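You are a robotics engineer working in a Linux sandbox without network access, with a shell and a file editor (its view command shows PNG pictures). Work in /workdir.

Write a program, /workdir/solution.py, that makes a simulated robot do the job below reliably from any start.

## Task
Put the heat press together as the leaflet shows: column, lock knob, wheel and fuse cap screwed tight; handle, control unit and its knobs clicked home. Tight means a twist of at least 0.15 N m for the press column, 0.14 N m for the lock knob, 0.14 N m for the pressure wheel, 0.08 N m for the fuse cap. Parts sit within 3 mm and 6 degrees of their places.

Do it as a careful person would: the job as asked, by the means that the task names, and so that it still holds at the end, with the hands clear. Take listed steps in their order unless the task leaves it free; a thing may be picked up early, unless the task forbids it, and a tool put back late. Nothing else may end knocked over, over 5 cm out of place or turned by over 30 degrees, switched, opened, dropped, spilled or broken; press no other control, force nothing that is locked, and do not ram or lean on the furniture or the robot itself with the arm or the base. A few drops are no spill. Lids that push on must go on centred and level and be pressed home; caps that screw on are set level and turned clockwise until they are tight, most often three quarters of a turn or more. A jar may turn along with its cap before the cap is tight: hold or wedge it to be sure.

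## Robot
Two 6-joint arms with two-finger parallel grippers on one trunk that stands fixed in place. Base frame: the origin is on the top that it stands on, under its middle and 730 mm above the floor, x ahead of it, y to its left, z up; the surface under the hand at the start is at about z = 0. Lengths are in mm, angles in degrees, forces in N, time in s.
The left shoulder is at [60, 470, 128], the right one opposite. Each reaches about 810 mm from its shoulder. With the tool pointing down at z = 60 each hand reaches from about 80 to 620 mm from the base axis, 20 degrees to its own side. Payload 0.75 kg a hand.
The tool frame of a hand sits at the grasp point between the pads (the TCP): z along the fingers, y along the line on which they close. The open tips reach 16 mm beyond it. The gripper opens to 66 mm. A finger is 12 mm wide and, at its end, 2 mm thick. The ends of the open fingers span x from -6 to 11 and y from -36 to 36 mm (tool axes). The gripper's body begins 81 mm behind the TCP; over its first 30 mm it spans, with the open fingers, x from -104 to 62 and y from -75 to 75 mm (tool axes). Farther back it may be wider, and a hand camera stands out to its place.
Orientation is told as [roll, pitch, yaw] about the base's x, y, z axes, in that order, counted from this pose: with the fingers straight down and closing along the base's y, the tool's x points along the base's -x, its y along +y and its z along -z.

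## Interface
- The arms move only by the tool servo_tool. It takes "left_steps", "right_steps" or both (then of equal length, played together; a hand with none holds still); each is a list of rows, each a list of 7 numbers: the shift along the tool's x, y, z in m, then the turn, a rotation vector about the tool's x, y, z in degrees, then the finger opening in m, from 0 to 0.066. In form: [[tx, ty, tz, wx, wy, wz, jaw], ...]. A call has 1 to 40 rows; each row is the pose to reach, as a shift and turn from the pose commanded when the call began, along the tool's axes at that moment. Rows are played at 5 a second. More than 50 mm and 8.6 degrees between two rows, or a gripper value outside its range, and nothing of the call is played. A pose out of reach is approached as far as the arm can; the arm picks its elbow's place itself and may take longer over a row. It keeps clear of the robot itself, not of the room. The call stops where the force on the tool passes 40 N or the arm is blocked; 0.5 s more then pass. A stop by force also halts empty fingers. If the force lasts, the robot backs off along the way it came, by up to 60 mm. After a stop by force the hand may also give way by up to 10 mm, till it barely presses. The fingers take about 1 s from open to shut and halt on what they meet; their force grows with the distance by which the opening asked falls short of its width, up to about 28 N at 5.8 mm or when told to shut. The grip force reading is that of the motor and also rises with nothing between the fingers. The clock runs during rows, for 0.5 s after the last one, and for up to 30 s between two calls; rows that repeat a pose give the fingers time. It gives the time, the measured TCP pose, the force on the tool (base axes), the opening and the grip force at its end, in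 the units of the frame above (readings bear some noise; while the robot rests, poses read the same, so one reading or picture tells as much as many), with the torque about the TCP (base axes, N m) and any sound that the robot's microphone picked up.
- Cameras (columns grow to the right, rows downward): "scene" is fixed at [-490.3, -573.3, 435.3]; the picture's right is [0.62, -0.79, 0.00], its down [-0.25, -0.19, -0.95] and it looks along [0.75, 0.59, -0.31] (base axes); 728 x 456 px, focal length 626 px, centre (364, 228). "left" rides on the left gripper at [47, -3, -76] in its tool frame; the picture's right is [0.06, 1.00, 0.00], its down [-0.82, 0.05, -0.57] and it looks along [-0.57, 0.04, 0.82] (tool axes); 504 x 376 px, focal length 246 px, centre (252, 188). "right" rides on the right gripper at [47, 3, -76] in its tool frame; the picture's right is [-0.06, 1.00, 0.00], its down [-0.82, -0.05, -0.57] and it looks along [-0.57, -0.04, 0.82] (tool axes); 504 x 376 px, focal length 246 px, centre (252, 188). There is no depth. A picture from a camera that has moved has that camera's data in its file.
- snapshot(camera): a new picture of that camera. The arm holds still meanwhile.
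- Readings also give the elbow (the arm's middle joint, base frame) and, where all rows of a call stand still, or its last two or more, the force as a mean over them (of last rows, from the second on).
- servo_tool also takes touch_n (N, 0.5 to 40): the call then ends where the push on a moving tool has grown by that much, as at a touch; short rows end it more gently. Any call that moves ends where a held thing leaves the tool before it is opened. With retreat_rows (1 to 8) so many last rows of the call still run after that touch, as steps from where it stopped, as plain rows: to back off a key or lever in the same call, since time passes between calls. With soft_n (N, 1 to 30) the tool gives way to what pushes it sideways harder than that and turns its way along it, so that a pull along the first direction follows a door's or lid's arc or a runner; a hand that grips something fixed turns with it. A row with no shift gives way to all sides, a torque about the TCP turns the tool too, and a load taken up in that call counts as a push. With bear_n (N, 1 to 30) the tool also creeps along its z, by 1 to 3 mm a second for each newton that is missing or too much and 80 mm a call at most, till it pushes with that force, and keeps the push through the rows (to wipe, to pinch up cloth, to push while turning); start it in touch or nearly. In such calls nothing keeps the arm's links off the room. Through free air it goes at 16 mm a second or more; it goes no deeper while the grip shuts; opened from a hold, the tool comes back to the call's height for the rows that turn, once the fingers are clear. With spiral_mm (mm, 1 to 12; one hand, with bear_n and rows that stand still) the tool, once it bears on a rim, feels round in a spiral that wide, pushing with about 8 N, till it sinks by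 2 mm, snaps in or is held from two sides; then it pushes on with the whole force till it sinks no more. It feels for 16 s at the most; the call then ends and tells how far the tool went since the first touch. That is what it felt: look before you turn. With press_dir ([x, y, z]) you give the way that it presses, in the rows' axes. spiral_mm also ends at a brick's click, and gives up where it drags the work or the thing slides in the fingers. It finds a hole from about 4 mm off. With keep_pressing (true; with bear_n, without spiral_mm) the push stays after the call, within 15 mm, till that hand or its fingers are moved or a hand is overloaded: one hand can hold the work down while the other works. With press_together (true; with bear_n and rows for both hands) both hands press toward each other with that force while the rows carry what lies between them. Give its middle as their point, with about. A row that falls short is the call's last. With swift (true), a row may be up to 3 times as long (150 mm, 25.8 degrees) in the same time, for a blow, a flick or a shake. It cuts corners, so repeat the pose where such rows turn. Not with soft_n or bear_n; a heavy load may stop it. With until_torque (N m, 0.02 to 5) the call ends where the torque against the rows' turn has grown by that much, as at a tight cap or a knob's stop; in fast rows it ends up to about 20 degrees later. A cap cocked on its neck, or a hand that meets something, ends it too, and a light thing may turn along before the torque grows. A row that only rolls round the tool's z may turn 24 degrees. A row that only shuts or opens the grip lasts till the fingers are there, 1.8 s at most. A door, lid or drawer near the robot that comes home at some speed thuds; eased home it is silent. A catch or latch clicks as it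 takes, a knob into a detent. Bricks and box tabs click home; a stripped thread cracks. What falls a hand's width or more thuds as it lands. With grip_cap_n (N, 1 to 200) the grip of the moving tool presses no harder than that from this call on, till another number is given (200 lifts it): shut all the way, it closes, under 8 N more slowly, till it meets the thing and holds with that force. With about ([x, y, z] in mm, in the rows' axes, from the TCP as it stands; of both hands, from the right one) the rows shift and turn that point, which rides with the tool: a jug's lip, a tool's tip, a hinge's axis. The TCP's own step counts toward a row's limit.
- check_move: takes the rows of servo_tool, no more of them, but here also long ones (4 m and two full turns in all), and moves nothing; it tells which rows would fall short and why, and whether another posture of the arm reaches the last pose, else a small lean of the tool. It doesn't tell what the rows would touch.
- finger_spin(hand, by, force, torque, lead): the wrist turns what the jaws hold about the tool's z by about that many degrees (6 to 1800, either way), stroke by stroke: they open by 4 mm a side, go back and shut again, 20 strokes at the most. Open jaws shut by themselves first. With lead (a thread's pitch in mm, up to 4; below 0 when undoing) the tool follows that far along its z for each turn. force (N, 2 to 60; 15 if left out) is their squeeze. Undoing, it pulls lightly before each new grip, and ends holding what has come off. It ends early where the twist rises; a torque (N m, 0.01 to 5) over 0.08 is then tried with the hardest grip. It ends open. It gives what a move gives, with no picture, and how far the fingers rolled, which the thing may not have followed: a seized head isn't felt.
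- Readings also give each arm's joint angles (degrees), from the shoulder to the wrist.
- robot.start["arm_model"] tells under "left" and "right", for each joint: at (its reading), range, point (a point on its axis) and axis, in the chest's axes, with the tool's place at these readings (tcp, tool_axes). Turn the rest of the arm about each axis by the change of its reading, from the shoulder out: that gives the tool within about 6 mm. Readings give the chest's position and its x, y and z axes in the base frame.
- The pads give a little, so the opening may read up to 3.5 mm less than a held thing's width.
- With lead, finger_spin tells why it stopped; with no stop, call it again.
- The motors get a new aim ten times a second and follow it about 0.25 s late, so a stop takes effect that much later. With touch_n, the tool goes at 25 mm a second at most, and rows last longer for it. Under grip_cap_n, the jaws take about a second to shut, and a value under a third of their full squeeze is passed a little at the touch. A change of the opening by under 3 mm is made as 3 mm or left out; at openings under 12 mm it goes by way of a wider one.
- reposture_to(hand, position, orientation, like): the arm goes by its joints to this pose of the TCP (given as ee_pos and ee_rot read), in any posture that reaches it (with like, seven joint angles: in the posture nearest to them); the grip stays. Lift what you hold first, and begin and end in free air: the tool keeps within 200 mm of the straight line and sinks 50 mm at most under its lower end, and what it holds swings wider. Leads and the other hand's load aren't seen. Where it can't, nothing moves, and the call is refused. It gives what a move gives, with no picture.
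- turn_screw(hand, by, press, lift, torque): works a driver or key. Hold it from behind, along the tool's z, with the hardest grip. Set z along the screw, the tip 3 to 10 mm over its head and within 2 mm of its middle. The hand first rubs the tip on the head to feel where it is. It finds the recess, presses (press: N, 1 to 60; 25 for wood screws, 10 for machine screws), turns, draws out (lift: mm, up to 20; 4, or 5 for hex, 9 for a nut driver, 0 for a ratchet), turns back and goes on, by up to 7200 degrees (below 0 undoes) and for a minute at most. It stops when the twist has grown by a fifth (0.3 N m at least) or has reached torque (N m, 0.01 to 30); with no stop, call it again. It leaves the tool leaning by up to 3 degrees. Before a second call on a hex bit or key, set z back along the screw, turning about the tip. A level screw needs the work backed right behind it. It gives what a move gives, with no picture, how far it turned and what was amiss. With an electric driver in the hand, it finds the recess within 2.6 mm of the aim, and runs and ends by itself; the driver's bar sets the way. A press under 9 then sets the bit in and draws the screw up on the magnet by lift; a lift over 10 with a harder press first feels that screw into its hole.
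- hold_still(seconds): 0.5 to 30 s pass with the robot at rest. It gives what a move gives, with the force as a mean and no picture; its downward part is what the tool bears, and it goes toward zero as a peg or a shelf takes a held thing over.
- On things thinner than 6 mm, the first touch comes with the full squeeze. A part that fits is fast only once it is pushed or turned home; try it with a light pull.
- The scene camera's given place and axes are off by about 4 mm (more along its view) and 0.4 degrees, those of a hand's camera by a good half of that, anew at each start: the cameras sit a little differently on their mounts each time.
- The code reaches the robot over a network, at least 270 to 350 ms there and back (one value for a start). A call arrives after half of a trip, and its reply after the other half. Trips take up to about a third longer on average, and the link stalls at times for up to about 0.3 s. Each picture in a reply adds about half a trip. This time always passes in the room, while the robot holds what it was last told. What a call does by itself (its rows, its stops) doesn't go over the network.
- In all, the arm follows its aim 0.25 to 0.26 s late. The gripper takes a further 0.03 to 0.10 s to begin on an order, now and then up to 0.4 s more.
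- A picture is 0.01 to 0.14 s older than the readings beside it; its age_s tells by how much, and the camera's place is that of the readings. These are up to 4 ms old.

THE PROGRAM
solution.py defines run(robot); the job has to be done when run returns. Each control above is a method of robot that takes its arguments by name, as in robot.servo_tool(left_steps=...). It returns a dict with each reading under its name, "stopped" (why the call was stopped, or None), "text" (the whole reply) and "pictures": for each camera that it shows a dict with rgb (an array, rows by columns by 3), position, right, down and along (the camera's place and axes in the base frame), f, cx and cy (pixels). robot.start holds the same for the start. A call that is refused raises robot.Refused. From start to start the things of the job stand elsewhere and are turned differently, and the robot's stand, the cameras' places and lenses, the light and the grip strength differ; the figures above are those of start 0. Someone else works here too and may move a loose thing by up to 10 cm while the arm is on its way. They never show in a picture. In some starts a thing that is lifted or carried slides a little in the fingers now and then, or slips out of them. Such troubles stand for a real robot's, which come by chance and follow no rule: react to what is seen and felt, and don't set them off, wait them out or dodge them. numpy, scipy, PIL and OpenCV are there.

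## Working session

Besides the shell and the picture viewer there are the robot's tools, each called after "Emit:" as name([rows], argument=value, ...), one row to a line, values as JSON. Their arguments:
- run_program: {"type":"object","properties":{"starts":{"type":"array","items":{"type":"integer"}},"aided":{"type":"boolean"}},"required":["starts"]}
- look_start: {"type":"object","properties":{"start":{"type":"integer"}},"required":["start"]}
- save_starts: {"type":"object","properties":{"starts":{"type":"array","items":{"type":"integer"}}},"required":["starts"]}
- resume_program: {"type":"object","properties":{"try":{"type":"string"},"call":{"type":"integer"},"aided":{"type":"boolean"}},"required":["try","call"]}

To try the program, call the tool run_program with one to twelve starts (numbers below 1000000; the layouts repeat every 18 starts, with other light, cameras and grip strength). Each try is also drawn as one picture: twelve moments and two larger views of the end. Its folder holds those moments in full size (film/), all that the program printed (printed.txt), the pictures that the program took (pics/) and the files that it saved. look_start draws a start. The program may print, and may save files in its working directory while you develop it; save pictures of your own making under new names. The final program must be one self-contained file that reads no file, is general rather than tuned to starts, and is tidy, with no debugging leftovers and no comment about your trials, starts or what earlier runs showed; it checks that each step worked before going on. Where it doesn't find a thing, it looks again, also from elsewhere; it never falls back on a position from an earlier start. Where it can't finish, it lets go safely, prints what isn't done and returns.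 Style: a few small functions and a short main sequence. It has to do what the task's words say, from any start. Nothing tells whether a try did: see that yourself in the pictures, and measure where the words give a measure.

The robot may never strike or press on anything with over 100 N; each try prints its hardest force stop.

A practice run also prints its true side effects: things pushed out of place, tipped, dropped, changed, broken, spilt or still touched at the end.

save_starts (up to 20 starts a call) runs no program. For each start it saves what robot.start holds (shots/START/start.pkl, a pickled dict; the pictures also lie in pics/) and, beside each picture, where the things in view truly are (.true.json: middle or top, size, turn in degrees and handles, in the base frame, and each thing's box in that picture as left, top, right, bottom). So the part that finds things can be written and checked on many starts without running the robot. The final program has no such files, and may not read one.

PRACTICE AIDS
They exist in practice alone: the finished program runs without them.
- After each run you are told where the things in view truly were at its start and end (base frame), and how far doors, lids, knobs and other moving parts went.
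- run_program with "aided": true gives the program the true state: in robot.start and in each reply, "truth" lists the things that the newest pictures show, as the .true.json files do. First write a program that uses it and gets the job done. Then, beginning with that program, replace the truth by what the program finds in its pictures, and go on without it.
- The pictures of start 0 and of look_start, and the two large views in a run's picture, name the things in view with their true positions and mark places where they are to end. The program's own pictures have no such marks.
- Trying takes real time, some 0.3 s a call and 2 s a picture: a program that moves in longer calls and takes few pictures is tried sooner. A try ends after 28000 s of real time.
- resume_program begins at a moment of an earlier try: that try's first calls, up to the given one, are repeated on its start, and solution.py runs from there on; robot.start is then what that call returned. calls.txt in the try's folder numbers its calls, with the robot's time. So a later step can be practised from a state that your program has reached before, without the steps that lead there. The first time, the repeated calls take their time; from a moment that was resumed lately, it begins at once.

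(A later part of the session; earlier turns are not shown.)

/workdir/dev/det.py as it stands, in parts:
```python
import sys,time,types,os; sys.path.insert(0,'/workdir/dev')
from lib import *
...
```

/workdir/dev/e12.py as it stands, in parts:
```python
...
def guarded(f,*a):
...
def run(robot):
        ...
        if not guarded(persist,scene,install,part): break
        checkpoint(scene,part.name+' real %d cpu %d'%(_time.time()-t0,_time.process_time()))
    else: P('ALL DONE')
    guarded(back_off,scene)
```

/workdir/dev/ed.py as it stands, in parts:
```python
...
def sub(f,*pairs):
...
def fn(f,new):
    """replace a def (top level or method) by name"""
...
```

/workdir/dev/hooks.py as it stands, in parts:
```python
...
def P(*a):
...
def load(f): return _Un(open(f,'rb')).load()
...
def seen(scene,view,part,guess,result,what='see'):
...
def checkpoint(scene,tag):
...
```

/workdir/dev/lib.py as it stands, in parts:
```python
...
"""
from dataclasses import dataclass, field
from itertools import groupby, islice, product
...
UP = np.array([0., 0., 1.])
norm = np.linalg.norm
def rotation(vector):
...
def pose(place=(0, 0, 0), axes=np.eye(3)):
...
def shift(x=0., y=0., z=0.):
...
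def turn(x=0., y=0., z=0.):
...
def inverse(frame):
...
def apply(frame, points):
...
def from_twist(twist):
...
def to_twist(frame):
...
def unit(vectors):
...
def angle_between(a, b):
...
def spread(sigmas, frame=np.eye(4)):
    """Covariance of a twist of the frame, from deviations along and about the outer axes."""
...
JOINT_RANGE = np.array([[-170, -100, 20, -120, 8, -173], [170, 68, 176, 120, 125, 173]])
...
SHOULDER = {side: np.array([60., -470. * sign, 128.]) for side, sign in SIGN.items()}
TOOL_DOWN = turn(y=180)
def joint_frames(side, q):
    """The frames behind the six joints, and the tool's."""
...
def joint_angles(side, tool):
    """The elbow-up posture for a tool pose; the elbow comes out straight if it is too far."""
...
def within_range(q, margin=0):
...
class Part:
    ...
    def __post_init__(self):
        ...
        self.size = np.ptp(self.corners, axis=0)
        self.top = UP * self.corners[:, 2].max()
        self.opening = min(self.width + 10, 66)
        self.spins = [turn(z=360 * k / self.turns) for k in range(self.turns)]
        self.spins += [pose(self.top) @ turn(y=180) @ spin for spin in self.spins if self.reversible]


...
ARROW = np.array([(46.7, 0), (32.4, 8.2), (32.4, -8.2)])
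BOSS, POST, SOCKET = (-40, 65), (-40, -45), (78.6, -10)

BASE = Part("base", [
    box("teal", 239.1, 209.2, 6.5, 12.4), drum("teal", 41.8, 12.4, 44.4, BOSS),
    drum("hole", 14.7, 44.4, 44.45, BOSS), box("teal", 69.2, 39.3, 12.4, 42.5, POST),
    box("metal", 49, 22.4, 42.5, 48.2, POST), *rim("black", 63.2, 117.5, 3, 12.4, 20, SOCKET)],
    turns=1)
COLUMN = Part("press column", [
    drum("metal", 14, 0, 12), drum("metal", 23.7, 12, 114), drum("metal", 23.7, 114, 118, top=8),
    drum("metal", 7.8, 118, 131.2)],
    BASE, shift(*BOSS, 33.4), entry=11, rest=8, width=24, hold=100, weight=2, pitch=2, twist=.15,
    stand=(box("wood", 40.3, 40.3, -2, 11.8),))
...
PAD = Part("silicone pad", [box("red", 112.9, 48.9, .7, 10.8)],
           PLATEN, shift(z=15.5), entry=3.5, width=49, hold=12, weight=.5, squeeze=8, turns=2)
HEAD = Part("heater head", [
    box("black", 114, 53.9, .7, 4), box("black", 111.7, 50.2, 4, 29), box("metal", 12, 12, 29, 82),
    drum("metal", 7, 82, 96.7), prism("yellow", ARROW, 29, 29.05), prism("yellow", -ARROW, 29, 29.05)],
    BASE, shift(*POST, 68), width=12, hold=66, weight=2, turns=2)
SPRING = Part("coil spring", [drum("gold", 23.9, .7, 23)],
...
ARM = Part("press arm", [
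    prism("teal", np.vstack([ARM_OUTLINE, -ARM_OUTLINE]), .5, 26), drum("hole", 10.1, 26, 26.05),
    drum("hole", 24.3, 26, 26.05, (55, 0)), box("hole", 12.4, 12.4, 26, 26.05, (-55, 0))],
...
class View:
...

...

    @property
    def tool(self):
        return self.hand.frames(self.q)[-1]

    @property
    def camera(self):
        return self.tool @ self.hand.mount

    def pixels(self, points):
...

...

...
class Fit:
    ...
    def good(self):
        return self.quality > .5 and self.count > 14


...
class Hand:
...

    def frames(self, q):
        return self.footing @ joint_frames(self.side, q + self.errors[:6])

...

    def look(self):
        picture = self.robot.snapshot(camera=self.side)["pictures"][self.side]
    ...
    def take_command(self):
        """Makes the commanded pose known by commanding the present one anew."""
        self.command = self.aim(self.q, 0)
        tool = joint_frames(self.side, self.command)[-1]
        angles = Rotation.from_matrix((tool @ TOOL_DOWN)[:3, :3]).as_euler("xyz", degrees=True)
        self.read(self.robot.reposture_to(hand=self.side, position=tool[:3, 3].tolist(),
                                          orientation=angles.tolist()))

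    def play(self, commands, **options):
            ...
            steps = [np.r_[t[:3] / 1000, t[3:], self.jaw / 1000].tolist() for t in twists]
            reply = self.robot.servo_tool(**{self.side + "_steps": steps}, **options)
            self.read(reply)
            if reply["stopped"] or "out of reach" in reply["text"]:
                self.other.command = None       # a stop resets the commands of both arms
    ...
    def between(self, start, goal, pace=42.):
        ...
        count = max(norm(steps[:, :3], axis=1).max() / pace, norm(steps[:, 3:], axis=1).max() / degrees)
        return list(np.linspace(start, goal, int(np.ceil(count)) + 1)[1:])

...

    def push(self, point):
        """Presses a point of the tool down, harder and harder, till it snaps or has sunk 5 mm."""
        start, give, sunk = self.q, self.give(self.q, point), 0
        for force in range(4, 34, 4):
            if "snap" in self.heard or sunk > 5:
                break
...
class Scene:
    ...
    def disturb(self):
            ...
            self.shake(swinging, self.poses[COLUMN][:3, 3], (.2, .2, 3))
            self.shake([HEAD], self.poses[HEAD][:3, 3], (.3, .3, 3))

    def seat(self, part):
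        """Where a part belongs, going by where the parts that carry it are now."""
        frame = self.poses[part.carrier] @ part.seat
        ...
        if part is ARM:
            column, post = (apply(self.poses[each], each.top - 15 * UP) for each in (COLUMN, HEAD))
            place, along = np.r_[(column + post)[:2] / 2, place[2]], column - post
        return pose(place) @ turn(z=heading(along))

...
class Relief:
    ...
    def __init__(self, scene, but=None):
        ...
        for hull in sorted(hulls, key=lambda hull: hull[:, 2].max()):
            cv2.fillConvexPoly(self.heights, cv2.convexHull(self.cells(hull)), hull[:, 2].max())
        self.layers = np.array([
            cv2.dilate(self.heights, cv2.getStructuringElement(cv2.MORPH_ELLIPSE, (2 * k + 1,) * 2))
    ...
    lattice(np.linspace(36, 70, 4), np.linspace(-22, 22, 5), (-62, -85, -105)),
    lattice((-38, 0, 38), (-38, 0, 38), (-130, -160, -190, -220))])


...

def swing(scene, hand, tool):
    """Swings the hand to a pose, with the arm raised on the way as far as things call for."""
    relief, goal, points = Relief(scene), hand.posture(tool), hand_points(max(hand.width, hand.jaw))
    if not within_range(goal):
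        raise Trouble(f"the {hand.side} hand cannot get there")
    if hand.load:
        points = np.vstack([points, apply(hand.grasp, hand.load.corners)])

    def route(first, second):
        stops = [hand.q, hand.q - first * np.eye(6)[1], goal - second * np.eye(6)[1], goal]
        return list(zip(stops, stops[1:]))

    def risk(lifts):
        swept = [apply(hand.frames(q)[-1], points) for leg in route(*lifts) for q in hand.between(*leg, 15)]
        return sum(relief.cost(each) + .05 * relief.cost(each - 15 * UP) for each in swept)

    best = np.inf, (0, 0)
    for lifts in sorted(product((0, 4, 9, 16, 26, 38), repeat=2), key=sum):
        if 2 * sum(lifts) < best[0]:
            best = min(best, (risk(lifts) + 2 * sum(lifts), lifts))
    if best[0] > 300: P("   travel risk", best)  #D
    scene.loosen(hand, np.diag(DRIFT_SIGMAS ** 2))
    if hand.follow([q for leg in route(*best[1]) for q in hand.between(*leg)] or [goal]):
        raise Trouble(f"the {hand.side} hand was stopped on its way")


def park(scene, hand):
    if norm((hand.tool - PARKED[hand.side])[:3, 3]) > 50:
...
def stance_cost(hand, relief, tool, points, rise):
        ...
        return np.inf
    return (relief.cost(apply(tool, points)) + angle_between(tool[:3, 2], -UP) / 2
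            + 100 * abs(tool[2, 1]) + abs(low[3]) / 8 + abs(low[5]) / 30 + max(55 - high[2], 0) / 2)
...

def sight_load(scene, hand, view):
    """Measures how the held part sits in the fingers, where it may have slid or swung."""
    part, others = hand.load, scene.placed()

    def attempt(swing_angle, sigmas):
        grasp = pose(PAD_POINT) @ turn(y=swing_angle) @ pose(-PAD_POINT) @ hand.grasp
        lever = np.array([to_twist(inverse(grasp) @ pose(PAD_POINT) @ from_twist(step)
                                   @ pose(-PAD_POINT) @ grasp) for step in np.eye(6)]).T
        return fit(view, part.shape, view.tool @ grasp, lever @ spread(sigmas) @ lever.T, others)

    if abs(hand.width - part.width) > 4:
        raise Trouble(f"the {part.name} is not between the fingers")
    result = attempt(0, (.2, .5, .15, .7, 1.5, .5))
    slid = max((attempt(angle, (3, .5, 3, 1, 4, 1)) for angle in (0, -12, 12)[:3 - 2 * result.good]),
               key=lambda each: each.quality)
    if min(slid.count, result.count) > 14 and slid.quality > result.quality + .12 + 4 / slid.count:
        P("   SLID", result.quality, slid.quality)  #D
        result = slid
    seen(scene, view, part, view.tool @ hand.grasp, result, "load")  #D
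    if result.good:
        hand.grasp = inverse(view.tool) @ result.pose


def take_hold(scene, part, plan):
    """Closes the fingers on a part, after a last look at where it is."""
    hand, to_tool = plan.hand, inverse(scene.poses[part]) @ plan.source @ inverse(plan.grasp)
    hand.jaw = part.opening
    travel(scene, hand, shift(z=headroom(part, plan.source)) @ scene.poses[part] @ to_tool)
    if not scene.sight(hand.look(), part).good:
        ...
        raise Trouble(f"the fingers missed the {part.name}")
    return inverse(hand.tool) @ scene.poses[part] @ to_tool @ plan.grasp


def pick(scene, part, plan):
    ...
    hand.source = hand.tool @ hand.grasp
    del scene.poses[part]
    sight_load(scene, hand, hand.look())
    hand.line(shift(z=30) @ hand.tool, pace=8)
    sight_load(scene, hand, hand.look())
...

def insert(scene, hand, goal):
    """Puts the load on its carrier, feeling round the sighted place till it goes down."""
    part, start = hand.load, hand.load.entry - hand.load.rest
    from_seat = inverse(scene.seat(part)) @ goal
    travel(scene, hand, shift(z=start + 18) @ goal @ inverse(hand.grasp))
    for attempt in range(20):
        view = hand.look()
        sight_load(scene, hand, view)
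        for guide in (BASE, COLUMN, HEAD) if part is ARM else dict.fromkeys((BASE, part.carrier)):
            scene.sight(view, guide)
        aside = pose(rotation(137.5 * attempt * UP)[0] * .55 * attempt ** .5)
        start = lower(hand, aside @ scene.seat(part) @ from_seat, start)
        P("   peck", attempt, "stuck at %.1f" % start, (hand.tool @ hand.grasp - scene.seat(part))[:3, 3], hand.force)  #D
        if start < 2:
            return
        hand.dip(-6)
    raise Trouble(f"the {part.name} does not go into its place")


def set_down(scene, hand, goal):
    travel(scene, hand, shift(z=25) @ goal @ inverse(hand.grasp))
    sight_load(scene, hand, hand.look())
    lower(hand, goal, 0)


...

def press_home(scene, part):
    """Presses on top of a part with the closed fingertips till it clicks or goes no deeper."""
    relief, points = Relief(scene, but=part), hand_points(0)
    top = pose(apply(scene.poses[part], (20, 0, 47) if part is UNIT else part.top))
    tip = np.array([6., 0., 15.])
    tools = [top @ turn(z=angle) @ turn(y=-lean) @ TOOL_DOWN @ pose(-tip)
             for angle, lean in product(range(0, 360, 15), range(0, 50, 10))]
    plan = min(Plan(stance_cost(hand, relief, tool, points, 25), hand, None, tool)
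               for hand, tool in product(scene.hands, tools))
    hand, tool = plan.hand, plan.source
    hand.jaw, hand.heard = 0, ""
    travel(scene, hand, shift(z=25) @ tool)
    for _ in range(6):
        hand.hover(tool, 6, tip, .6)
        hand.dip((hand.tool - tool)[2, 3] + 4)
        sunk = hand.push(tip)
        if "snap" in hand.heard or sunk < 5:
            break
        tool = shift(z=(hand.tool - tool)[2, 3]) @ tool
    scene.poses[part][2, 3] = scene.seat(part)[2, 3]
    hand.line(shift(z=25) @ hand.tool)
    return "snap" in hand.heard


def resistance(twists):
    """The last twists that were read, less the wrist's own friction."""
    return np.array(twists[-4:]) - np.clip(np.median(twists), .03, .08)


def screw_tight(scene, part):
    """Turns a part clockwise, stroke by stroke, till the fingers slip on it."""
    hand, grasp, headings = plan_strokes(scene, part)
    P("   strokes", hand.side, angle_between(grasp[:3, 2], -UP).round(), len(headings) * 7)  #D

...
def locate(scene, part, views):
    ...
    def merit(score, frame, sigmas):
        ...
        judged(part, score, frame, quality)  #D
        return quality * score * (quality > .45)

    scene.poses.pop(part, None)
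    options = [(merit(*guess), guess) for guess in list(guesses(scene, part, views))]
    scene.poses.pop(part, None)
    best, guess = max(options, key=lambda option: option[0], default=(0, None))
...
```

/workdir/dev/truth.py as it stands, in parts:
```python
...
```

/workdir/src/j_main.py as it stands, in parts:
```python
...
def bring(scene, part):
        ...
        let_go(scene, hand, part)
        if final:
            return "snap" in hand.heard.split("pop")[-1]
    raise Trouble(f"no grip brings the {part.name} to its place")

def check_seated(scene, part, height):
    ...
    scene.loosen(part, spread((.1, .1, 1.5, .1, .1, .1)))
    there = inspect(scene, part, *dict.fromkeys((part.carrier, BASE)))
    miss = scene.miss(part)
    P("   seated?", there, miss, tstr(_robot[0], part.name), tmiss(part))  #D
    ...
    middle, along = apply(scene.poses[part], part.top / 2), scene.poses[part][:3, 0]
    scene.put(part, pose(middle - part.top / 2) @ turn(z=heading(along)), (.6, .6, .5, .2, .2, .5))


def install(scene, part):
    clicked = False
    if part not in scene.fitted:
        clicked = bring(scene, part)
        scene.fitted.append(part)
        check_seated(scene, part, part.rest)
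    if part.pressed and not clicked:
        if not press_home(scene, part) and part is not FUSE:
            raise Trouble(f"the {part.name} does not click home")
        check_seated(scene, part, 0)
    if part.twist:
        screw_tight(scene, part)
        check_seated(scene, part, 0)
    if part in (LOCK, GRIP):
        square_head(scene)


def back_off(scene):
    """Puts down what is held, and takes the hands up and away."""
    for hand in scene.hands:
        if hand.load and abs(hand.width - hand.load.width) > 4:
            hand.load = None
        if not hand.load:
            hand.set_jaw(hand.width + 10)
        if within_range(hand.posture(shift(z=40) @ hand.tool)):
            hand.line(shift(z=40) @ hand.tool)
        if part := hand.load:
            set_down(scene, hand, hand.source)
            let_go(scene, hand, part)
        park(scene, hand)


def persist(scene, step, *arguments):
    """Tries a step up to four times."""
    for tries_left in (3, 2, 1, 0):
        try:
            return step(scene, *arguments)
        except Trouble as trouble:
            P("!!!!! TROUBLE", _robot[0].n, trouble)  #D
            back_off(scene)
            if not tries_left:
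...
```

```bash
cd /workdir; awk '/ 1584 see control unit/,/TROUBLE 1655/' runs/031_start17/out.txt | grep -v "see base" | cut -c1-125 | head -50; ls runs/031_start17/o | grep -E "^16[45]" | head
```

```text
 1584 see control unit q0.90 n276 d[-0.  -0.3  0.1 -0.1  0.1 -0. ] err [-6.8 -5.4 -0.4] tilt 0/0.1
 1584 see fuse q0.56 n15 d[-0.4  0.1 -0.2 -0.  -0.1  0. ] err [-6.2 -5.  -1. ] tilt 1/0.5
 1586 see control unit q0.95 n299 d[-0.3  0.1 -0.3 -0.3 -0.1 -0.1] err [-6.8 -5.6 -0.5] tilt 0/0.1
 1586 see fuse q0.73 n14 d[-0.1  0.4 -2.5  0.   0.   0. ] err [-6.2 -5.  -1. ] tilt 1/0.5
 1588 see control unit q0.96 n239 d[ 0.   0.  -0.3 -0.   0.1  0. ] err [-6.8 -5.5 -0.5] tilt 0/0.1
 1588 see fuse q0.71 n20 d[ 0.4 -0.2 -0.5 -0.1  0.   0. ] err [-6.3 -5.1 -1. ] tilt 1/0.5
   seated? True [ 0.58 -0.24 18.04 -0.13  0.46 -0.  ] fuse [435.0, 107.0, 70.0] yaw -7.0 tilt 1 z [54.0, 86.0] TRUE miss [-0.
   settle 1.9 0.7 1.0 0.4
   push 4 [-11.6  10.3   5. ] [0.09 0.09 0.01] [-0.06  0.09 -0.15  0.11  0.17 -0.17] [-0.02  0.45  0.29 -0.12 -0.04 -0.  ]
   push 8 [-9.4  7.9  7.8] [ 1.18  1.17 -1.91] [-0.19  0.06  0.26  0.01 -0.31 -0.29] [-0.04  0.89  0.59 -0.23 -0.09 -0.01]
   push 12 [ 1.3 -3.6 16.5] [ 1.18  1.17 -2.21] [-0.15  0.07  0.29 -0.09 -0.36 -0.34] [-0.06  1.34  0.88 -0.35 -0.13 -0.01]
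   push 16 [-0.6 -2.7 18.6] [ 1.18  1.27 -2.8 ] [-0.12  0.16  0.25 -0.19 -0.3  -0.3 ] [-0.08  1.79  1.17 -0.47 -0.18 -0.01]
   push 20 [-3.5  1.4 16.8] [ 1.08  1.16 -4.19] [-0.1   0.2   0.45 -0.19 -0.54 -0.29] [-0.1   2.23  1.47 -0.59 -0.22 -0.02]
   push 24 [-1.3 -2.6 20.1] [ 0.57  0.86 -6.09] [-0.05  0.23  0.77 -0.18 -0.88 -0.43] [-0.11  2.68  1.76 -0.7  -0.26 -0.02]
   settle 1.7 1.0 0.3
   push 4 [-10.4   8.8   5. ] [0.  0.  0.1] [ 0.   -0.   -0.01 -0.    0.02  0.  ] [-0.02  0.45  0.3  -0.08 -0.03 -0.  ]
   push 8 [ 4.3 -7.6 17.3] [ 0.19 -0.21 -0.3 ] [-0.08  0.08 -0.08  0.22 -0.   -0.32] [-0.04  0.89  0.59 -0.15 -0.06 -0.  ]
   push 12 [  7.  -10.2  20. ] [ 0.09 -0.12 -0.8 ] [-0.08  0.06  0.05  0.22 -0.11 -0.42] [-0.06  1.34  0.89 -0.23 -0.08 -0.01
   push 16 [-1.  -2.3 17.4] [-0.12 -0.22 -2.4 ] [-0.06  0.1   0.29  0.22 -0.39 -0.4 ] [-0.08  1.79  1.18 -0.3  -0.11 -0.01]
   push 20 [ 1.6 -4.9 19.4] [-0.52 -0.33 -4.39] [-0.02  0.12  0.64  0.22 -0.76 -0.47] [-0.1   2.23  1.48 -0.38 -0.14 -0.01]
   push 24 [-0.1 -4.3 18.8] [-1.02 -0.53 -6.29] [ 0.07  0.14  0.97  0.12 -1.11 -0.47] [-0.11  2.68  1.77 -0.45 -0.17 -0.01]
   settle 0.7 0.7 1.3 0.5
   push 4 [ 5.3 -6.8 14.5] [ 0.2  -0.21 -0.08] [-0.04  0.15 -0.25  0.11  0.2  -0.16] [-0.02  0.45  0.29 -0.04 -0.04 -0.  ]
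   push 8 [ 9.2 -9.7 16.7] [ 0.29 -0.22 -2.01] [-0.05  0.07  0.26  0.1  -0.43 -0.17] [-0.04  0.89  0.58 -0.09 -0.09 -0.  ]
   push 12 [-2.9  0.9 11.1] [-0.02 -0.12 -3.11] [-0.03  0.05  0.52  0.1  -0.67 -0.05] [-0.06  1.34  0.88 -0.13 -0.13 -0.  ]
   push 16 [-1.4 -1.9 14.6] [-0.32 -0.33 -4.21] [ 0.01  0.07  0.68  0.1  -0.86 -0.11] [-0.08  1.78  1.17 -0.18 -0.18 -0.01]
   push 20 [ 6.1 -9.4 22.1] [-0.82 -0.23 -5.78] [ 0.04  0.2   0.77  0.1  -0.87  0.12] [-0.09  2.23  1.46 -0.22 -0.22 -0.01]
   settle 0.8 0.4
   push 4 [ 7.6 -9.4 16.1] [ 0.09 -0.11 -0.01] [-0.04 -0.05  0.09  0.1  -0.14 -0.16] [-0.02  0.45  0.29 -0.04 -0.04 -0.  ]
   push 8 [-5.3  3.7 10. ] [-0.01 -0.   -0.04] [-0.04 -0.25  0.44  0.1  -0.5  -0.06] [-0.04  0.89  0.58 -0.07 -0.07 -0.  ]
   push 12 [ 0.7 -1.8 16.2] [-0.01 -0.   -0.04] [-0.04 -0.24  0.44  0.1  -0.5  -0.16] [-0.06  1.34  0.88 -0.11 -0.11 -0.  ]
   push 16 [ 1.2 -2.9 21.3] [-0.01  0.1  -0.16] [-0.04 -0.34  0.63  0.09 -0.69 -0.06] [-0.08  1.78  1.17 -0.14 -0.15 -0.  ]
   push 20 [  9.1 -11.3  31. ] [ 0.09  0.09 -0.26] [-0.05 -0.32  0.61  0.09 -0.7  -0.07] [-0.1   2.23  1.46 -0.18 -0.19 -0.01
   push 24 [-10.3   6.   21. ] [-0.11  0.09 -0.36] [-0.07 -0.35  0.68  0.2  -0.74 -0.12] [-0.11  2.67  1.75 -0.21 -0.22 -0.01
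   [1644 servo_tool t=3553.6] stopped in row 4 (left hand): the force on the tool passed its limit at 40 N (the readings are 
   push 28 [ 1.5 -1.4 -0.3] [-0.2   0.4   0.44] [-0.01 -0.44  0.7  -0.01 -0.65 -0.01] [-0.13  3.12  2.04 -0.25 -0.26 -0.01]
 1649 see control unit q0.87 n322 d[-0.  -0.2 -0.3 -0.   0.   0.1] err [-7.  -5.3 -0.6] tilt 0/0.2
 1649 see fuse q0.55 n10 d[-0.4 -0.2  2.2  0.   0.  -0. ] err [-6.6 -3.9 -0.1] tilt 1/0.0
 1651 see control unit q0.89 n330 d[-0.1 -0.   0.2  0.   0.1  0. ] err [-7.  -5.3 -0.6] tilt 0/0.2
 1651 see fuse q0.00 n0 d[0. 0. 0. 0. 0. 0.] err [-6.5 -3.9 -0.1] tilt 1/0.0
 1653 see control unit q0.93 n332 d[-0.   0.  -0.2  0.  -0.  -0.1] err [-7.  -5.3 -0.6] tilt 0/0.2
 1653 see fuse q0.60 n9 d[ 0.1 -0.4  1.1  0.   0.  -0. ] err [-6.5 -3.9 -0.1] tilt 1/0.0
 1655 see control unit q0.95 n260 d[ 0.1  0.  -0.3 -0.   0.   0. ] err [-7.  -5.3 -0.6] tilt 0/0.2
 1655 see fuse q0.70 n9 d[-0.3 -0.4 -0.   0.  -0.   0. ] err [-6.6 -3.9 -0.1] tilt 1/0.0
   seated? False [ 0.7  -0.21  0.11  0.    0.   -0.  ] fuse [435.0, 106.0, 51.0] yaw -7.0 tilt 1 z [35.0, 67.0] TRUE miss [-0
!!!!! TROUBLE 1655 the fuse does not sit in its place
1649_see_base.jpg
1649_see_fuse.jpg
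1649_see_unit.jpg
1651_see_base.jpg
1651_see_fuse.jpg
1651_see_unit.jpg
1653_see_base.jpg
1653_see_fuse.jpg
1653_see_unit.jpg
1655_see_base.jpg
```

```bash
cd /workdir; cp -r src src_bak_ctx6
cat > /tmp/p1.py <<'E'
import sys; sys.path.insert(0,'/workdir/dev')
from ed import *
# ---- A: clearance
sub('c','''        self.top = UP * self.corners[:, 2].max()
''','''        self.top = UP * self.corners[:, 2].max()
        edges = np.vstack([solid.edges for solid in self.shape])
        points = np.linspace(edges[:, :3], edges[:, 3:6], 30).reshape(-1, 3)
        self.cloud = points[np.unique(points // 6, axis=0, return_index=True)[1]]
''')
sub('g','''            cv2.fillConvexPoly(self.heights, cv2.convexHull(self.cells(hull)), hull[:, 2].max())
''','''            outline, top = cv2.convexHull(self.cells(hull)), hull[:, 2].max()
            cv2.fillConvexPoly(self.heights, outline, top)
            if top > 80 and cv2.contourArea(outline) < 25:      # a spike could slip between points
                cv2.polylines(self.heights, [outline], True, top, 3)
''','''    lattice((-38, 0, 38), (-38, 0, 38), (-130, -160, -190, -220))])
''','''    lattice(np.linspace(-38, 38, 5), np.linspace(-38, 38, 5), range(-130, -231, -20))])
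FOREARM_BODY = lattice((-28, 28), np.linspace(-28, 28, 4), range(0, 281, 20))
ELBOW_BODY = lattice([-130], (-45, 45), [310])
''','''def swing(scene, hand, tool):''','''def arm_points(hand, q, points):
    """Where points of the hand, and the links behind it, are in a posture."""
    frames = hand.frames(q)
    return np.vstack([apply(frames[-1], points), apply(frames[2], FOREARM_BODY), apply(frames[1], ELBOW_BODY)])


def raised(hand, q, height):
    """The posture with the hand so much higher, and drawn in if the arm is too short for that."""
    frames = joint_frames(hand.side, q)
    wrist = frames[4, :3, 3] - SHOULDER[hand.side]
    top = min(wrist[2] + height, max(wrist[2], 520))
    share = min(np.sqrt(max(585, norm(wrist)) ** 2 - top ** 2) / norm(wrist[:2]), 1)
    return np.clip(joint_angles(hand.side, pose(np.r_[share * wrist[:2], top] - wrist) @ frames[-1]), *JOINT_RANGE)


def swing(scene, hand, tool):''','''    return (relief.cost(apply(tool, points)) + angle_between''','''    return (relief.cost(arm_points(hand, low, points)) + angle_between''')
fn('g','''
def swing(scene, hand, tool):
    """Swings the hand to a pose, raised on the way as far as things call for."""
    relief, goal, points = Relief(scene), hand.posture(tool), hand_points(max(hand.width, hand.jaw))
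    if hand.load:
        points = np.vstack([points, apply(hand.grasp, hand.load.cloud)])

    def risk(start, end):
        swept = [arm_points(hand, q, points) for q in hand.between(start, end, 15)]
        return sum(relief.cost(each) + .05 * relief.cost(each - 15 * UP) for each in swept)

    def lifts(q):
        tops = {height: raised(hand, q, height) for height in (0, 30, 70, 120, 190, 280)}
        return [(height / 50 + risk(q, top), top) for height, top in tops.items()]

    routes = [(up + down, first, second) for (up, first), (down, second) in product(lifts(hand.q), lifts(goal))]
    least = np.inf
    for cost, first, second in sorted(routes, key=lambda route: route[0]):
        if cost < least and cost + (crossing := risk(first, second)) < least:
            least, danger, stops = cost + crossing, crossing, [hand.q, first, second, goal]
    if least > 100: P("   travel risk", least, danger)  #D
    if danger > BLOCKED or not within_range(goal):
        raise Trouble(f"the {hand.side} hand has no free way")
    scene.loosen(hand, np.diag(DRIFT_SIGMAS ** 2))
    if hand.follow([q for leg in zip(stops, stops[1:]) for q in hand.between(*leg)] or [goal]):
        raise Trouble(f"the {hand.side} hand was stopped on its way")
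''')
sub('e','int(np.ceil(count)) + 1)[1:])','int(np.ceil(count - 1e-6)) + 1)[1:])')
# ---- C: load
fn('h','''
def sight_load(scene, hand, view):
    """Measures how the held part sits in the fingers, where it may have slid down or swung."""
    part, others = hand.load, scene.placed()

    def attempt(drop=0, swing_angle=0, freedom=1):
        hinge = shift(z=-drop) @ view.tool @ pose(PAD_POINT) @ turn(y=swing_angle)
        grasp = pose(-PAD_POINT) @ hand.grasp
        lever = np.array([to_twist(inverse(grasp) @ from_twist(step) @ grasp) for step in np.eye(6)]).T
        sigmas = .2 * freedom, .5, .15 * freedom, .7, min(1.5 * freedom, 4), .5
        return fit(view, part.shape, hinge @ grasp, lever @ spread(sigmas) @ lever.T, others)

    if abs(hand.width - part.width) > 4:
        raise Trouble(f"the {part.name} is not between the fingers")
    if part is PAD:     # the grip squashes its outline
        return
    result = attempt()
    slid = [attempt(drop) for drop in (2.5, 5)]
    if part.size.max() > 60 and result.quality < .65:
        slid += [attempt(0, angle, 15) for angle in (0, -10, 10)]
    slid = max(slid, key=lambda each: each.quality * each.good)
    if slid.good and slid.quality > result.quality + .1 + 4 / slid.count:
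        P("   SLID", result.quality, slid.quality)  #D
        result = slid
    seen(scene, view, part, view.tool @ hand.grasp, result, "load")  #D
    if result.good:
        hand.grasp = inverse(view.tool) @ result.pose
''')
sub('h','''    return inverse(hand.tool) @ scene.poses[part] @ to_tool @ plan.grasp
''','''    miss = to_twist(inverse(hand.tool @ pose(PAD_POINT)) @ scene.poses[part] @ to_tool @ pose(PAD_POINT))
    centred = from_twist(miss * (1, 0, 1, 0, 1, 0))     # the fingers square the part between them
    return pose(PAD_POINT) @ centred @ pose(-PAD_POINT) @ plan.grasp
''','''    del scene.poses[part]
    sight_load(scene, hand, hand.look())
''','''    del scene.poses[part]
''','''after a last look at where it is."""''','''after a last look at where it is. Gives its pose in the tool."""''')
sub('d','self.quality > .5 and self.count > 14','self.quality > .5 and self.quality * self.count > 8')
# ---- B: insertion
fn('h','''
def lower(scene, hand, goal, start, end=-4):
    """Lowers the load from a height above a pose to another, and tells at which height it stuck."""
    is_arm = hand.load is ARM
    mouths = ARM_HOLES if is_arm else np.zeros((1, 3))
    # The press arm goes on with its square hole first, and swings in the fingers if that catches.
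    tipped = goal @ pose(mouths[0]) @ turn(y=-3 * is_arm) @ pose(-mouths[0])

    def height(aim):
        return (apply(hand.tool @ hand.grasp, mouths) - apply(aim, mouths))[:, 2].max()

    def height_seen(aim):
        if is_arm:
            sight_load(scene, hand, hand.look())
        return height(aim)

    hand.hover(shift(z=start) @ tipped @ inverse(hand.grasp), 6, apply(hand.grasp, mouths[0]), .35)
    slack = 1.9 if is_arm else 3
    wanted = max(start - 2 * slack, end)
    hand.dip(height(tipped) - wanted)
    reached = height_seen(tipped)
    P("   dipped to %.1f/%.1f" % (reached, wanted), apply(hand.tool @ hand.grasp, mouths[0]) - apply(goal, mouths[0]))  #D
    while reached < wanted + slack and wanted > end:
        wanted, slack = max(wanted - 8, end), 5
        hand.line(shift(z=wanted) @ goal @ inverse(hand.grasp), pace=3)
        reached = height_seen(goal)
    return reached
''')
fn('h','''
def insert(scene, hand, goal):
    """Puts the load on its carrier, feeling round the sighted place wherever it catches."""
    part, level = hand.load, hand.load.entry - hand.load.rest
    from_seat, deep_enough = inverse(scene.seat(part)) @ goal, np.clip(level / 2, 2, 8)
    travel(scene, hand, shift(z=level + 18) @ goal @ inverse(hand.grasp))
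    for attempt in range(7 if part is ARM else 12):
        view = hand.look()
        sight_load(scene, hand, view)
        for guide in (BASE, HEAD) if part is ARM else dict.fromkeys((BASE, part.carrier)):
            scene.sight(view, guide)
        goal = pose(rotation(137.5 * attempt * UP)[0] * .55 * attempt ** .5) @ scene.seat(part) @ from_seat
        if part is ARM and level > POST_TOP + 5:
            level = lower(scene, hand, goal, part.entry, part.entry - 8)
        if part is ARM and level < part.entry - 4:
            level = lower(scene, hand, goal, level if abs(level - POST_TOP) < 2 else POST_TOP)
        elif part is not ARM:
            level = lower(scene, hand, goal, level)
        P("   peck", attempt, "stuck at %.1f" % level, (hand.tool @ hand.grasp - scene.seat(part))[:3, 3], hand.force)  #D
        if level < deep_enough:
            return
        hand.dip(-6)
    raise Trouble(f"the {part.name} does not go into its place")
''')
sub('h','    lower(hand, goal, 0)\n','    lower(scene, hand, goal, 0)\n')
sub('c','''BOSS, POST, SOCKET = (-40, 65), (-40, -45), (78.6, -10)
''','''BOSS, POST, SOCKET = (-40, 65), (-40, -45), (78.6, -10)
ARM_HOLES = np.array([(-55., 0, 0), (55., 0, 0)])       # for the head's square post and for the column
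POST_TOP = 26.      # how far above its seat the press arm meets the square post
''','''BASE, shift(*POST, 68), width=12''','''BASE, shift(*POST, 68), entry=2, width=12''')
sub('f','''            column, post = (apply(self.poses[each], each.top - 15 * UP) for each in (COLUMN, HEAD))
            place, along = np.r_[(column + post)[:2] / 2, place[2]], column - post
''','''            column, post = (apply(self.poses[each], each.top - 15 * UP)[:2] for each in (COLUMN, HEAD))
            along = unit(column - post)
            place = np.r_[post - ARM_HOLES[0, 0] * along, place[2]]
''','''            self.shake([HEAD], self.poses[HEAD][:3, 3], (.3, .3, 3))
''','''            self.shake([HEAD], self.poses[HEAD][:3, 3], (.3, .3, 3))
        elif HEAD in self.fitted:
            self.shake([HEAD], self.poses[HEAD][:3, 3], (1.5, 1.5, 1))
''')
sub('h','np.clip(level / 2, 2, 8)','np.clip(level / 2, 2 + 3 * (part is HEAD), 8)')
# ---- D: locate prior
sub('i','''        return quality * score * (quality > .45)

    scene.poses.pop(part, None)
    options = [(merit(*guess), guess) for guess in list(guesses(scene, part, views))]
''','''        stayed = any(norm(apply(frame, part.top / 2) - apply(each, part.top / 2)) < 10 for each in before)
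        return quality * score * (quality > .45) * (1.6 if stayed else 1)

    before = [scene.poses.pop(part)] if part in scene.poses else []
    options = [*guesses(scene, part, views), *((.35, frame, (2, 2, .5, .5, .5, 2)) for frame in before)]
    options = [(merit(*guess), guess) for guess in options]
''')
E
python3 /tmp/p1.py; grep -A6 "TROUBLE 332" runs/031_start14/out.txt | cut -c1-170; cat dev/plantab.py dev/aid.py dev/det.py
```

```text
!!!!! TROUBLE 332 the left hand was stopped on its way
 363 locate heater head: 0.82 s1.03 q0.79 (408 358) U84 | 0.05 s0.26 q0.17 (444 344) L-18 | 0.04 s0.26 q0.17 (444 344) L162
 363 see heater head q0.86 n145 d[-1.2  2.5  1.7  0.  -0.   0. ] err [-8.1  1.2 -0.2] tilt 0/0.0
 363 see heater head q0.82 n155 d[-0.4 -0.   0.5 -0.1  0.1  0. ] err [-8.   1.2 -0.1] tilt 0/0.0
 363 see heater head q0.84 n120 d[ 0.2  0.   1.   0.  -0.  -0. ] err [-8.   1.2 -0.1] tilt 0/0.0
 368 locate heater head: 1.05 s1.26 q0.84 (406 358) U84 | 0.14 s0.39 q0.35 (428 352) L-6 | 0.11 s0.39 q0.28 (428 352) L174
 368 see heater head q0.87 n211 d[-0.8  0.5  0.5  0.   0.1  0. ] err [-8.4  1.4 -0.2] tilt 0/0.0
import sys; sys.path.insert(0,'/workdir/dev')
from lib import *
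import lib, pickle, time
from truth import truth
exec(open('/workdir/dev/aid.py').read())
class Rb: Refused=Exception
print('  ',*['%-8s'%p.name.split()[-1] for p in LEAFLET_ORDER])
for s in map(int,sys.argv[1:]):
    r=Rb(); r.start=pickle.load(open('/workdir/shots/%d/start.pkl'%s,'rb')); r,scene=begin(r); r.truth=truth(s)
    from_truth(scene); t0=time.time()
    out=[]
    for p in LEAFLET_ORDER:
        goal=scene.poses[p.carrier]@p.seat
        if p in scene.poses:
            try:
                pl,fin=plan_move(scene,p); lean=round(angle_between(pl.grasp[:3,2],-UP))
                out.append('%s%2d%s%-4.0f'%(pl.hand.side[0],lean,':' if fin else '>',pl.cost))
            except Trouble: out.append('  XXX   ')
        else: out.append('   -    ')
        scene.in_stand.discard(p); scene.poses[p]=goal
    st=[]
    print('%2d'%s,*out,'%.0fs'%(time.time()-t0),flush=True)
def toolpose(p,yaw,tilt=0,roll=0,spin=0): return pose(p)@turn(z=yaw)@turn(y=-tilt)@turn(x=roll)@turn(z=spin)@TOOL_DOWN
def viewpose(h,target,dist,spin,tilt=0,roll=0,off=17):
    T=toolpose(target,heading(np.array(target)-SHOULDER[h.side]),tilt,roll,spin)
    return T@pose(-(np.array([47,0,-76])+dist*np.array([-np.sin(off*RAD),0,np.cos(off*RAD)])))
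def from_truth(scene):
    tr=scene.hands[0].robot.truth
    for p in PARTS:
        T=truepose(p)
        if T is not None and p not in scene.poses:
            scene.put(p,T,(.5,.5,.3,.1,.1,.5) if p is BASE else (3,3,.3,.2,.2,2))
            if p.stand: scene.in_stand.add(p)
    scene.fixtures=[([box('pale',1200,100,0,900,(300,-675))],np.eye(4))]
    for n in ('platen tray','control tray'):
        if n in tr: t=tr[n]; scene.fixtures.append(([box('pale',260,320,0,5),*rim('pale',260,320,5,5,t['size'][2])],shift(*t['centre'][:2])@turn(z=t['yaw'])))
    t=tr.get('heat press leaflet')
    if t: scene.fixtures.append(([box('pale',193-k*24,420,0,(k+1)*33.2) for k in range(8)],shift(*t['centre'][:2])))
def startup(scene):
    from_truth(scene)
    for h in scene.hands: park(scene,h)
    views=survey(scene); from_truth(scene); cal=[]
    for h in scene.hands:
        n=0
        for dist,spin,tilt,roll in ((300,0,15,0),(270,-70,10,15),(250,-140,15,-10),(260,0,30,-20),(270,70,5,-15),(250,140,15,15)):
            for extra in range(0,50,5):
                T=viewpose(h,scene.poses[BASE][:3,3]+[0,0,15],dist,spin,tilt+extra,roll)
                if comfortable(h.posture(T)) and T[2,3]>120 and T[0,3]<410: break
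            else: continue
            travel(scene,h,T); v=h.look(); from_truth(scene); cal.append(v)
            if n<2: P('fingers',scene.sight_fingers(v))
            n+=1; scene.sight(v,BASE)
            if n<3: scene.loosen(h,np.diag((ERROR_SIGMAS*.15*(np.arange(18)<12))**2))
        P(h.errors)
    save((views,cal,_robot[0].truth),'survey.pkl'); checkpoint(scene,'calibrated')
def find(scene,part):
    r=_robot[0]; t=r.truth.get(part.name)
    if part not in scene.poses: from_truth(scene)
    for k in range(3):
        if t['tilt']<60 and k==0 and inspect(scene,part): return
        P('   AIDED FIND',tstr(r,part.name)); c=np.array(t['centre']); scene.put(part,truepose(part),(2,2,.5,1,1,2))
        h,T=next(viewpoints(scene,c,170)); h.jaw=66; travel(scene,h,T); v=h.look(); t=r.truth.get(part.name)
        if t['tilt']>60:
            b=max((fit(v,part.shape,pose(t['centre'])@turn(z=a)@turn(y=t['tilt'])@pose(-part.top/2),spread((2,2,2,8,1,.1))) for a in range(0,360,20)),key=lambda f:f.quality)
            scene.put(part,b.pose,(1,1,.5,1,1,3))
        if inspect(scene,part): return
    raise Trouble('not found')
def guarded(f,*a):
    try: f(*a); return True
    except Exception:
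        import traceback; P(traceback.format_exc()[-900:])
import sys,time,types,os; sys.path.insert(0,'/workdir/dev')
from lib import *
import lib
def fresh(run):
    views,cal,truth=load('/workdir/runs/%s/survey.pkl'%run)
    hands=[views[0].hand,views[-1].hand]
    H=lib.Hand; it=iter(hands); lib.Hand=lambda r,s:next(it); scene=Scene(None); lib.Hand=H
    old=[h.errors for h in hands]
    for h in hands: h.errors=np.zeros(18)
    for v in views+cal: v.image=white_balanced(v.image); v.hidden=v.finger_mask()
    lib._robot[0]=types.SimpleNamespace(n=0,truth=truth)
    return scene,views,cal,truth,old
if __name__=='__main__':
  os.makedirs('/tmp/det',exist_ok=True); os.chdir('/tmp/det')
  V='-v' in sys.argv; lib.seen=lambda *a:None; lines=[]; lib.P=lambda *a:lines.append(' '.join(map(str,a)))
  for run in [a for a in sys.argv[1:] if a[0]!='-']:
    scene,views,cal,truth,old=fresh(run); t0=time.time()
    s,T,_=next(guesses(scene,BASE,views)); t=truth['heat press base']
    ok=calibrate(scene,views+cal); G=pose((truepose(BASE)-scene.poses[BASE])[:3,3])
    print(run,'rough %.2f'%s,(T[:2,3]-t['centre'][:2]),'cal',ok,len(cal),'gauge',to_twist(inverse(truepose(BASE))@scene.poses[BASE]),'%.0fs'%(time.time()-t0)); 
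    if V: print(lines[-1])
    scene.fixtures.append((LEAFLET,shift(y=scene.poses[BASE][1,3])))
    for p in SEARCH_ORDER:
        ok=locate(scene,p,views); e=None
        t=truth.get(p.name) or ok and truth.get('platen tray' if scene.poses[p][1,3]>0 else 'control tray') if p in TRAYS or p.name in truth else None
        if ok and t: e=apply(G@scene.poses[p],(0,0,t['size'][2]/2))-t['centre']; tl=angle_between(scene.poses[p][:3,2],UP)-t['tilt']
        m=[float(x.split()[0]) for x in lines[-1].split(':')[1].split('|') if x.strip()]+[0,0]
        if V or not ok or e is not None and (norm(e)>6.5 or abs(tl)>8) or m[0]-m[1]<.06 and p not in TRAYS: print('  ',ok,None if e is None else (e.round(0),round(tl)),lines[-1][10:])
    print('   %.0fs'%(time.time()-t0))
```

```bash
cd /workdir; cat > /tmp/p2.py <<'E'
import sys; sys.path.insert(0,'/workdir/dev')
from ed import *
fn('h','''
def insert(scene, hand, goal):
    """Puts the load on its carrier."""
    part, level = hand.load, hand.load.entry - hand.load.rest
    from_seat = inverse(scene.seat(part)) @ goal
    travel(scene, hand, shift(z=level + 18) @ goal @ inverse(hand.grasp))
    if part is ARM:
        feel_in(scene, hand, from_seat, level, POST_TOP + 7)
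    feel_in(scene, hand, from_seat, POST_TOP if part is ARM else level, -4)
''')
sub('h','''def insert(scene''','''def feel_in(scene, hand, from_seat, level, end):
    """Lowers the load past a level at which it may catch, feeling round the sighted place."""
    part, bottom = hand.load, max(end, 0)
    deep_enough = bottom + np.clip((level - bottom) / 2, 2, 8)
    for attempt in range(7 if part is ARM else 12):
        view = hand.look()
        sight_load(scene, hand, view)
        for guide in dict.fromkeys((BASE, HEAD if part is ARM else part.carrier)):
            scene.sight(view, guide)
        aside = pose(rotation(137.5 * attempt * UP)[0] * .55 * attempt ** .5)
        level = lower(scene, hand, aside @ scene.seat(part) @ from_seat, level, end)
        P("   peck", attempt, "stuck at %.1f" % level, (hand.tool @ hand.grasp - scene.seat(part))[:3, 3], hand.force)  #D
        if level < deep_enough:
            return
        hand.dip(-6)
    raise Trouble(f"the {part.name} does not go into its place")


def insert(scene''','start, end=-4):','start, end):','lower(scene, hand, goal, 0)','lower(scene, hand, goal, 0, -4)',
'''    if abs(hand.width - part.width) > 4:
        raise Trouble(f"the {part.name} is not between''','''    if not hand.grips(part):
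        raise Trouble(f"the {part.name} is not between''','if abs(hand.width - part.width) > 4:','if not hand.grips(part):')
sub('c','68), entry=2, width','68), entry=8, width')
fn('h','''
def press_home(scene, part):
    """Presses on top of a part with the closed fingertips till it clicks or goes no deeper."""
    relief, points = Relief(scene, but=part), hand_points(0)
    top = pose(apply(scene.poses[part], (20, 18 * (CAP in scene.fitted), 47) if part is UNIT else part.top))
    tip = np.array([6., 0., 15.])
    tools = [top @ turn(z=angle) @ turn(y=-lean) @ TOOL_DOWN @ pose(-tip)
             for angle, lean in product(range(0, 360, 15), range(0, 60, 10))]
    plan = min(Plan(stance_cost(hand, relief, tool, points, 25), hand, None, tool)
               for hand, tool in product(scene.hands, tools))
    if plan.cost > BLOCKED:
        raise Trouble(f"neither hand can press the {part.name}")
    hand, tool = plan.hand, plan.source
    P("   press", hand.side, "cost %.0f lean %.0f" % (plan.cost, angle_between(tool[:3, 2], -UP)))  #D
    hand.jaw, hand.heard = 0, ""
    travel(scene, hand, shift(z=25) @ tool)
    for _ in range(6):
        hand.hover(tool, 6, tip, .6)
        hand.dip((hand.tool - tool)[2, 3] + 4)
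        sunk = hand.push(tip, 24 if part is FUSE and abs(scene.miss(part)[2]) < 4 else 32)
        if hand.clicked or part is not FUSE:
            break
        tool = shift(z=(hand.tool - tool)[2, 3]) @ tool
        scene.poses[part][2, 3] = apply(hand.tool, tip)[2] - part.top[2]
        if sunk < 3:
            break
    home = scene.miss(part)[2] < 3 if part is FUSE else hand.clicked
    P("   home", home, scene.miss(part)[2])  #D
    hand.line(shift(z=25) @ hand.tool)
    if not home:
        raise Trouble(f"the {part.name} does not go home")
    scene.poses[part][2, 3] = scene.seat(part)[2, 3]
''')
sub('e','''    def frames(self, q):''','''    @property
    def clicked(self):
        return "heard: snap" in self.heard.split("heard: pop")[-1]

    def grips(self, part):
        return abs(self.width - part.width) < 4

    def frames(self, q):''','''    def look(self):''','''    def call(self, control, **arguments):
        try:
            reply = control(**arguments)
        except self.robot.Refused as refusal:
            raise Trouble(f"a move of the {self.side} hand was refused") from refusal
        self.read(reply)
        return reply

    def look(self):''','''        self.command = self.aim(self.q, 0)
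        tool = joint_frames(self.side, self.command)[-1]
''','''        command = self.aim(self.q, 0)
        tool = joint_frames(self.side, command)[-1]
''','''        self.read(self.robot.reposture_to(hand=self.side, position=tool[:3, 3].tolist(),
                                          orientation=angles.tolist()))
''','''        self.call(self.robot.reposture_to, hand=self.side, position=tool[:3, 3].tolist(), orientation=angles.tolist())
        self.command = command
''','''            reply = self.robot.servo_tool(**{self.side + "_steps": steps}, **options)
            self.read(reply)
''','''            reply = self.call(self.robot.servo_tool, **{self.side + "_steps": steps}, **options)
''','def push(self, point):','def push(self, point, most=32):','range(4, 34, 4)','range(4, most + 1, 4)','if "snap" in self.heard or','if self.clicked or')
s=open('src/j_main.py').read()
s=s[:s.index('def install')]+'''def install(scene, part):
    """Puts a part in its place and makes it fast there."""
    clicked = part not in scene.fitted and bring(scene, part)
    check_seated(scene, part, part.rest)
    if part.pressed and not clicked:
        press_home(scene, part)
        check_seated(scene, part, 0)
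    if part.twist:
        screw_tight(scene, part)
        check_seated(scene, part, 0)


def back_off(scene):
    """Puts down what is held, and takes the hands up and away."""
    for hand in scene.hands:
        if hand.load and not hand.grips(hand.load):
            hand.load = None
        if not hand.load and norm((hand.tool - PARKED[hand.side])[:3, 3]) < 50:
            continue
        if not hand.load:
            hand.set_jaw(hand.width + 10)
        if within_range(hand.posture(shift(z=40) @ hand.tool)):
            hand.line(shift(z=40) @ hand.tool)
        if part := hand.load:
            set_down(scene, hand, hand.source)
            let_go(scene, hand, part)
        park(scene, hand)


def persist(scene, step, *arguments):
    """Tries a step up to five times."""
    for attempt in range(5):
        try:
            if attempt:
                back_off(scene)
            return step(scene, *arguments)
        except Trouble as trouble:
            P("!!!!! TROUBLE", _robot[0].n, trouble)  #D
            if attempt == 4:
                raise


def run(robot):
    scene, to_do = Scene(robot), list(LEAFLET_ORDER)
    try:
        persist(scene, find_all)
        for part in LEAFLET_ORDER:
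            persist(scene, install, part)
            to_do.remove(part)
            if part in (LOCK, CAP):
                persist(scene, square_head)
    except Trouble as trouble:
        print(f"Gave up: {trouble}. Not fitted: {', '.join(part.name for part in to_do) or 'nothing'}.")
    with suppress(Trouble):
        persist(scene, back_off)


'''
open('src/j_main.py','w').write(s)
sub('j','''        if final:
            return "snap" in hand.heard.split("pop")[-1]''','''        if final:
            scene.fitted.append(part)
            return hand.clicked''','''    there = inspect(scene, part, *dict.fromkeys((part.carrier, BASE)))
''','''    hidden = part is FUSE and scene.miss(part)[2] < 12
    there = inspect(scene, *dict.fromkeys((part, part.carrier, BASE)[hidden:]))
''','(.6, .6, .5, .2, .2, .5))','(.6, .6, .5, .4, .4, .5))')
sub('j','(part, part.carrier, BASE)[hidden:]','(part.carrier if hidden else part, part.carrier, BASE)')
sub('a','from dataclasses','from contextlib import suppress\nfrom dataclasses')
sub('dev/e12.py','''        checkpoint(scene,part.name''','''        if part in (LOCK,CAP) and not guarded(persist,scene,square_head): break
        checkpoint(scene,part.name''','guarded(back_off,scene)','guarded(persist,scene,back_off); import resource; P("RSS",resource.getrusage(0).ru_maxrss//1024)')
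E
python3 /tmp/p2.py; grep -ho "heard: [^/]*" runs/0[23]*/out.txt | sort | uniq -c
```

```text
      1 heard: pop
     11 heard: snap
```

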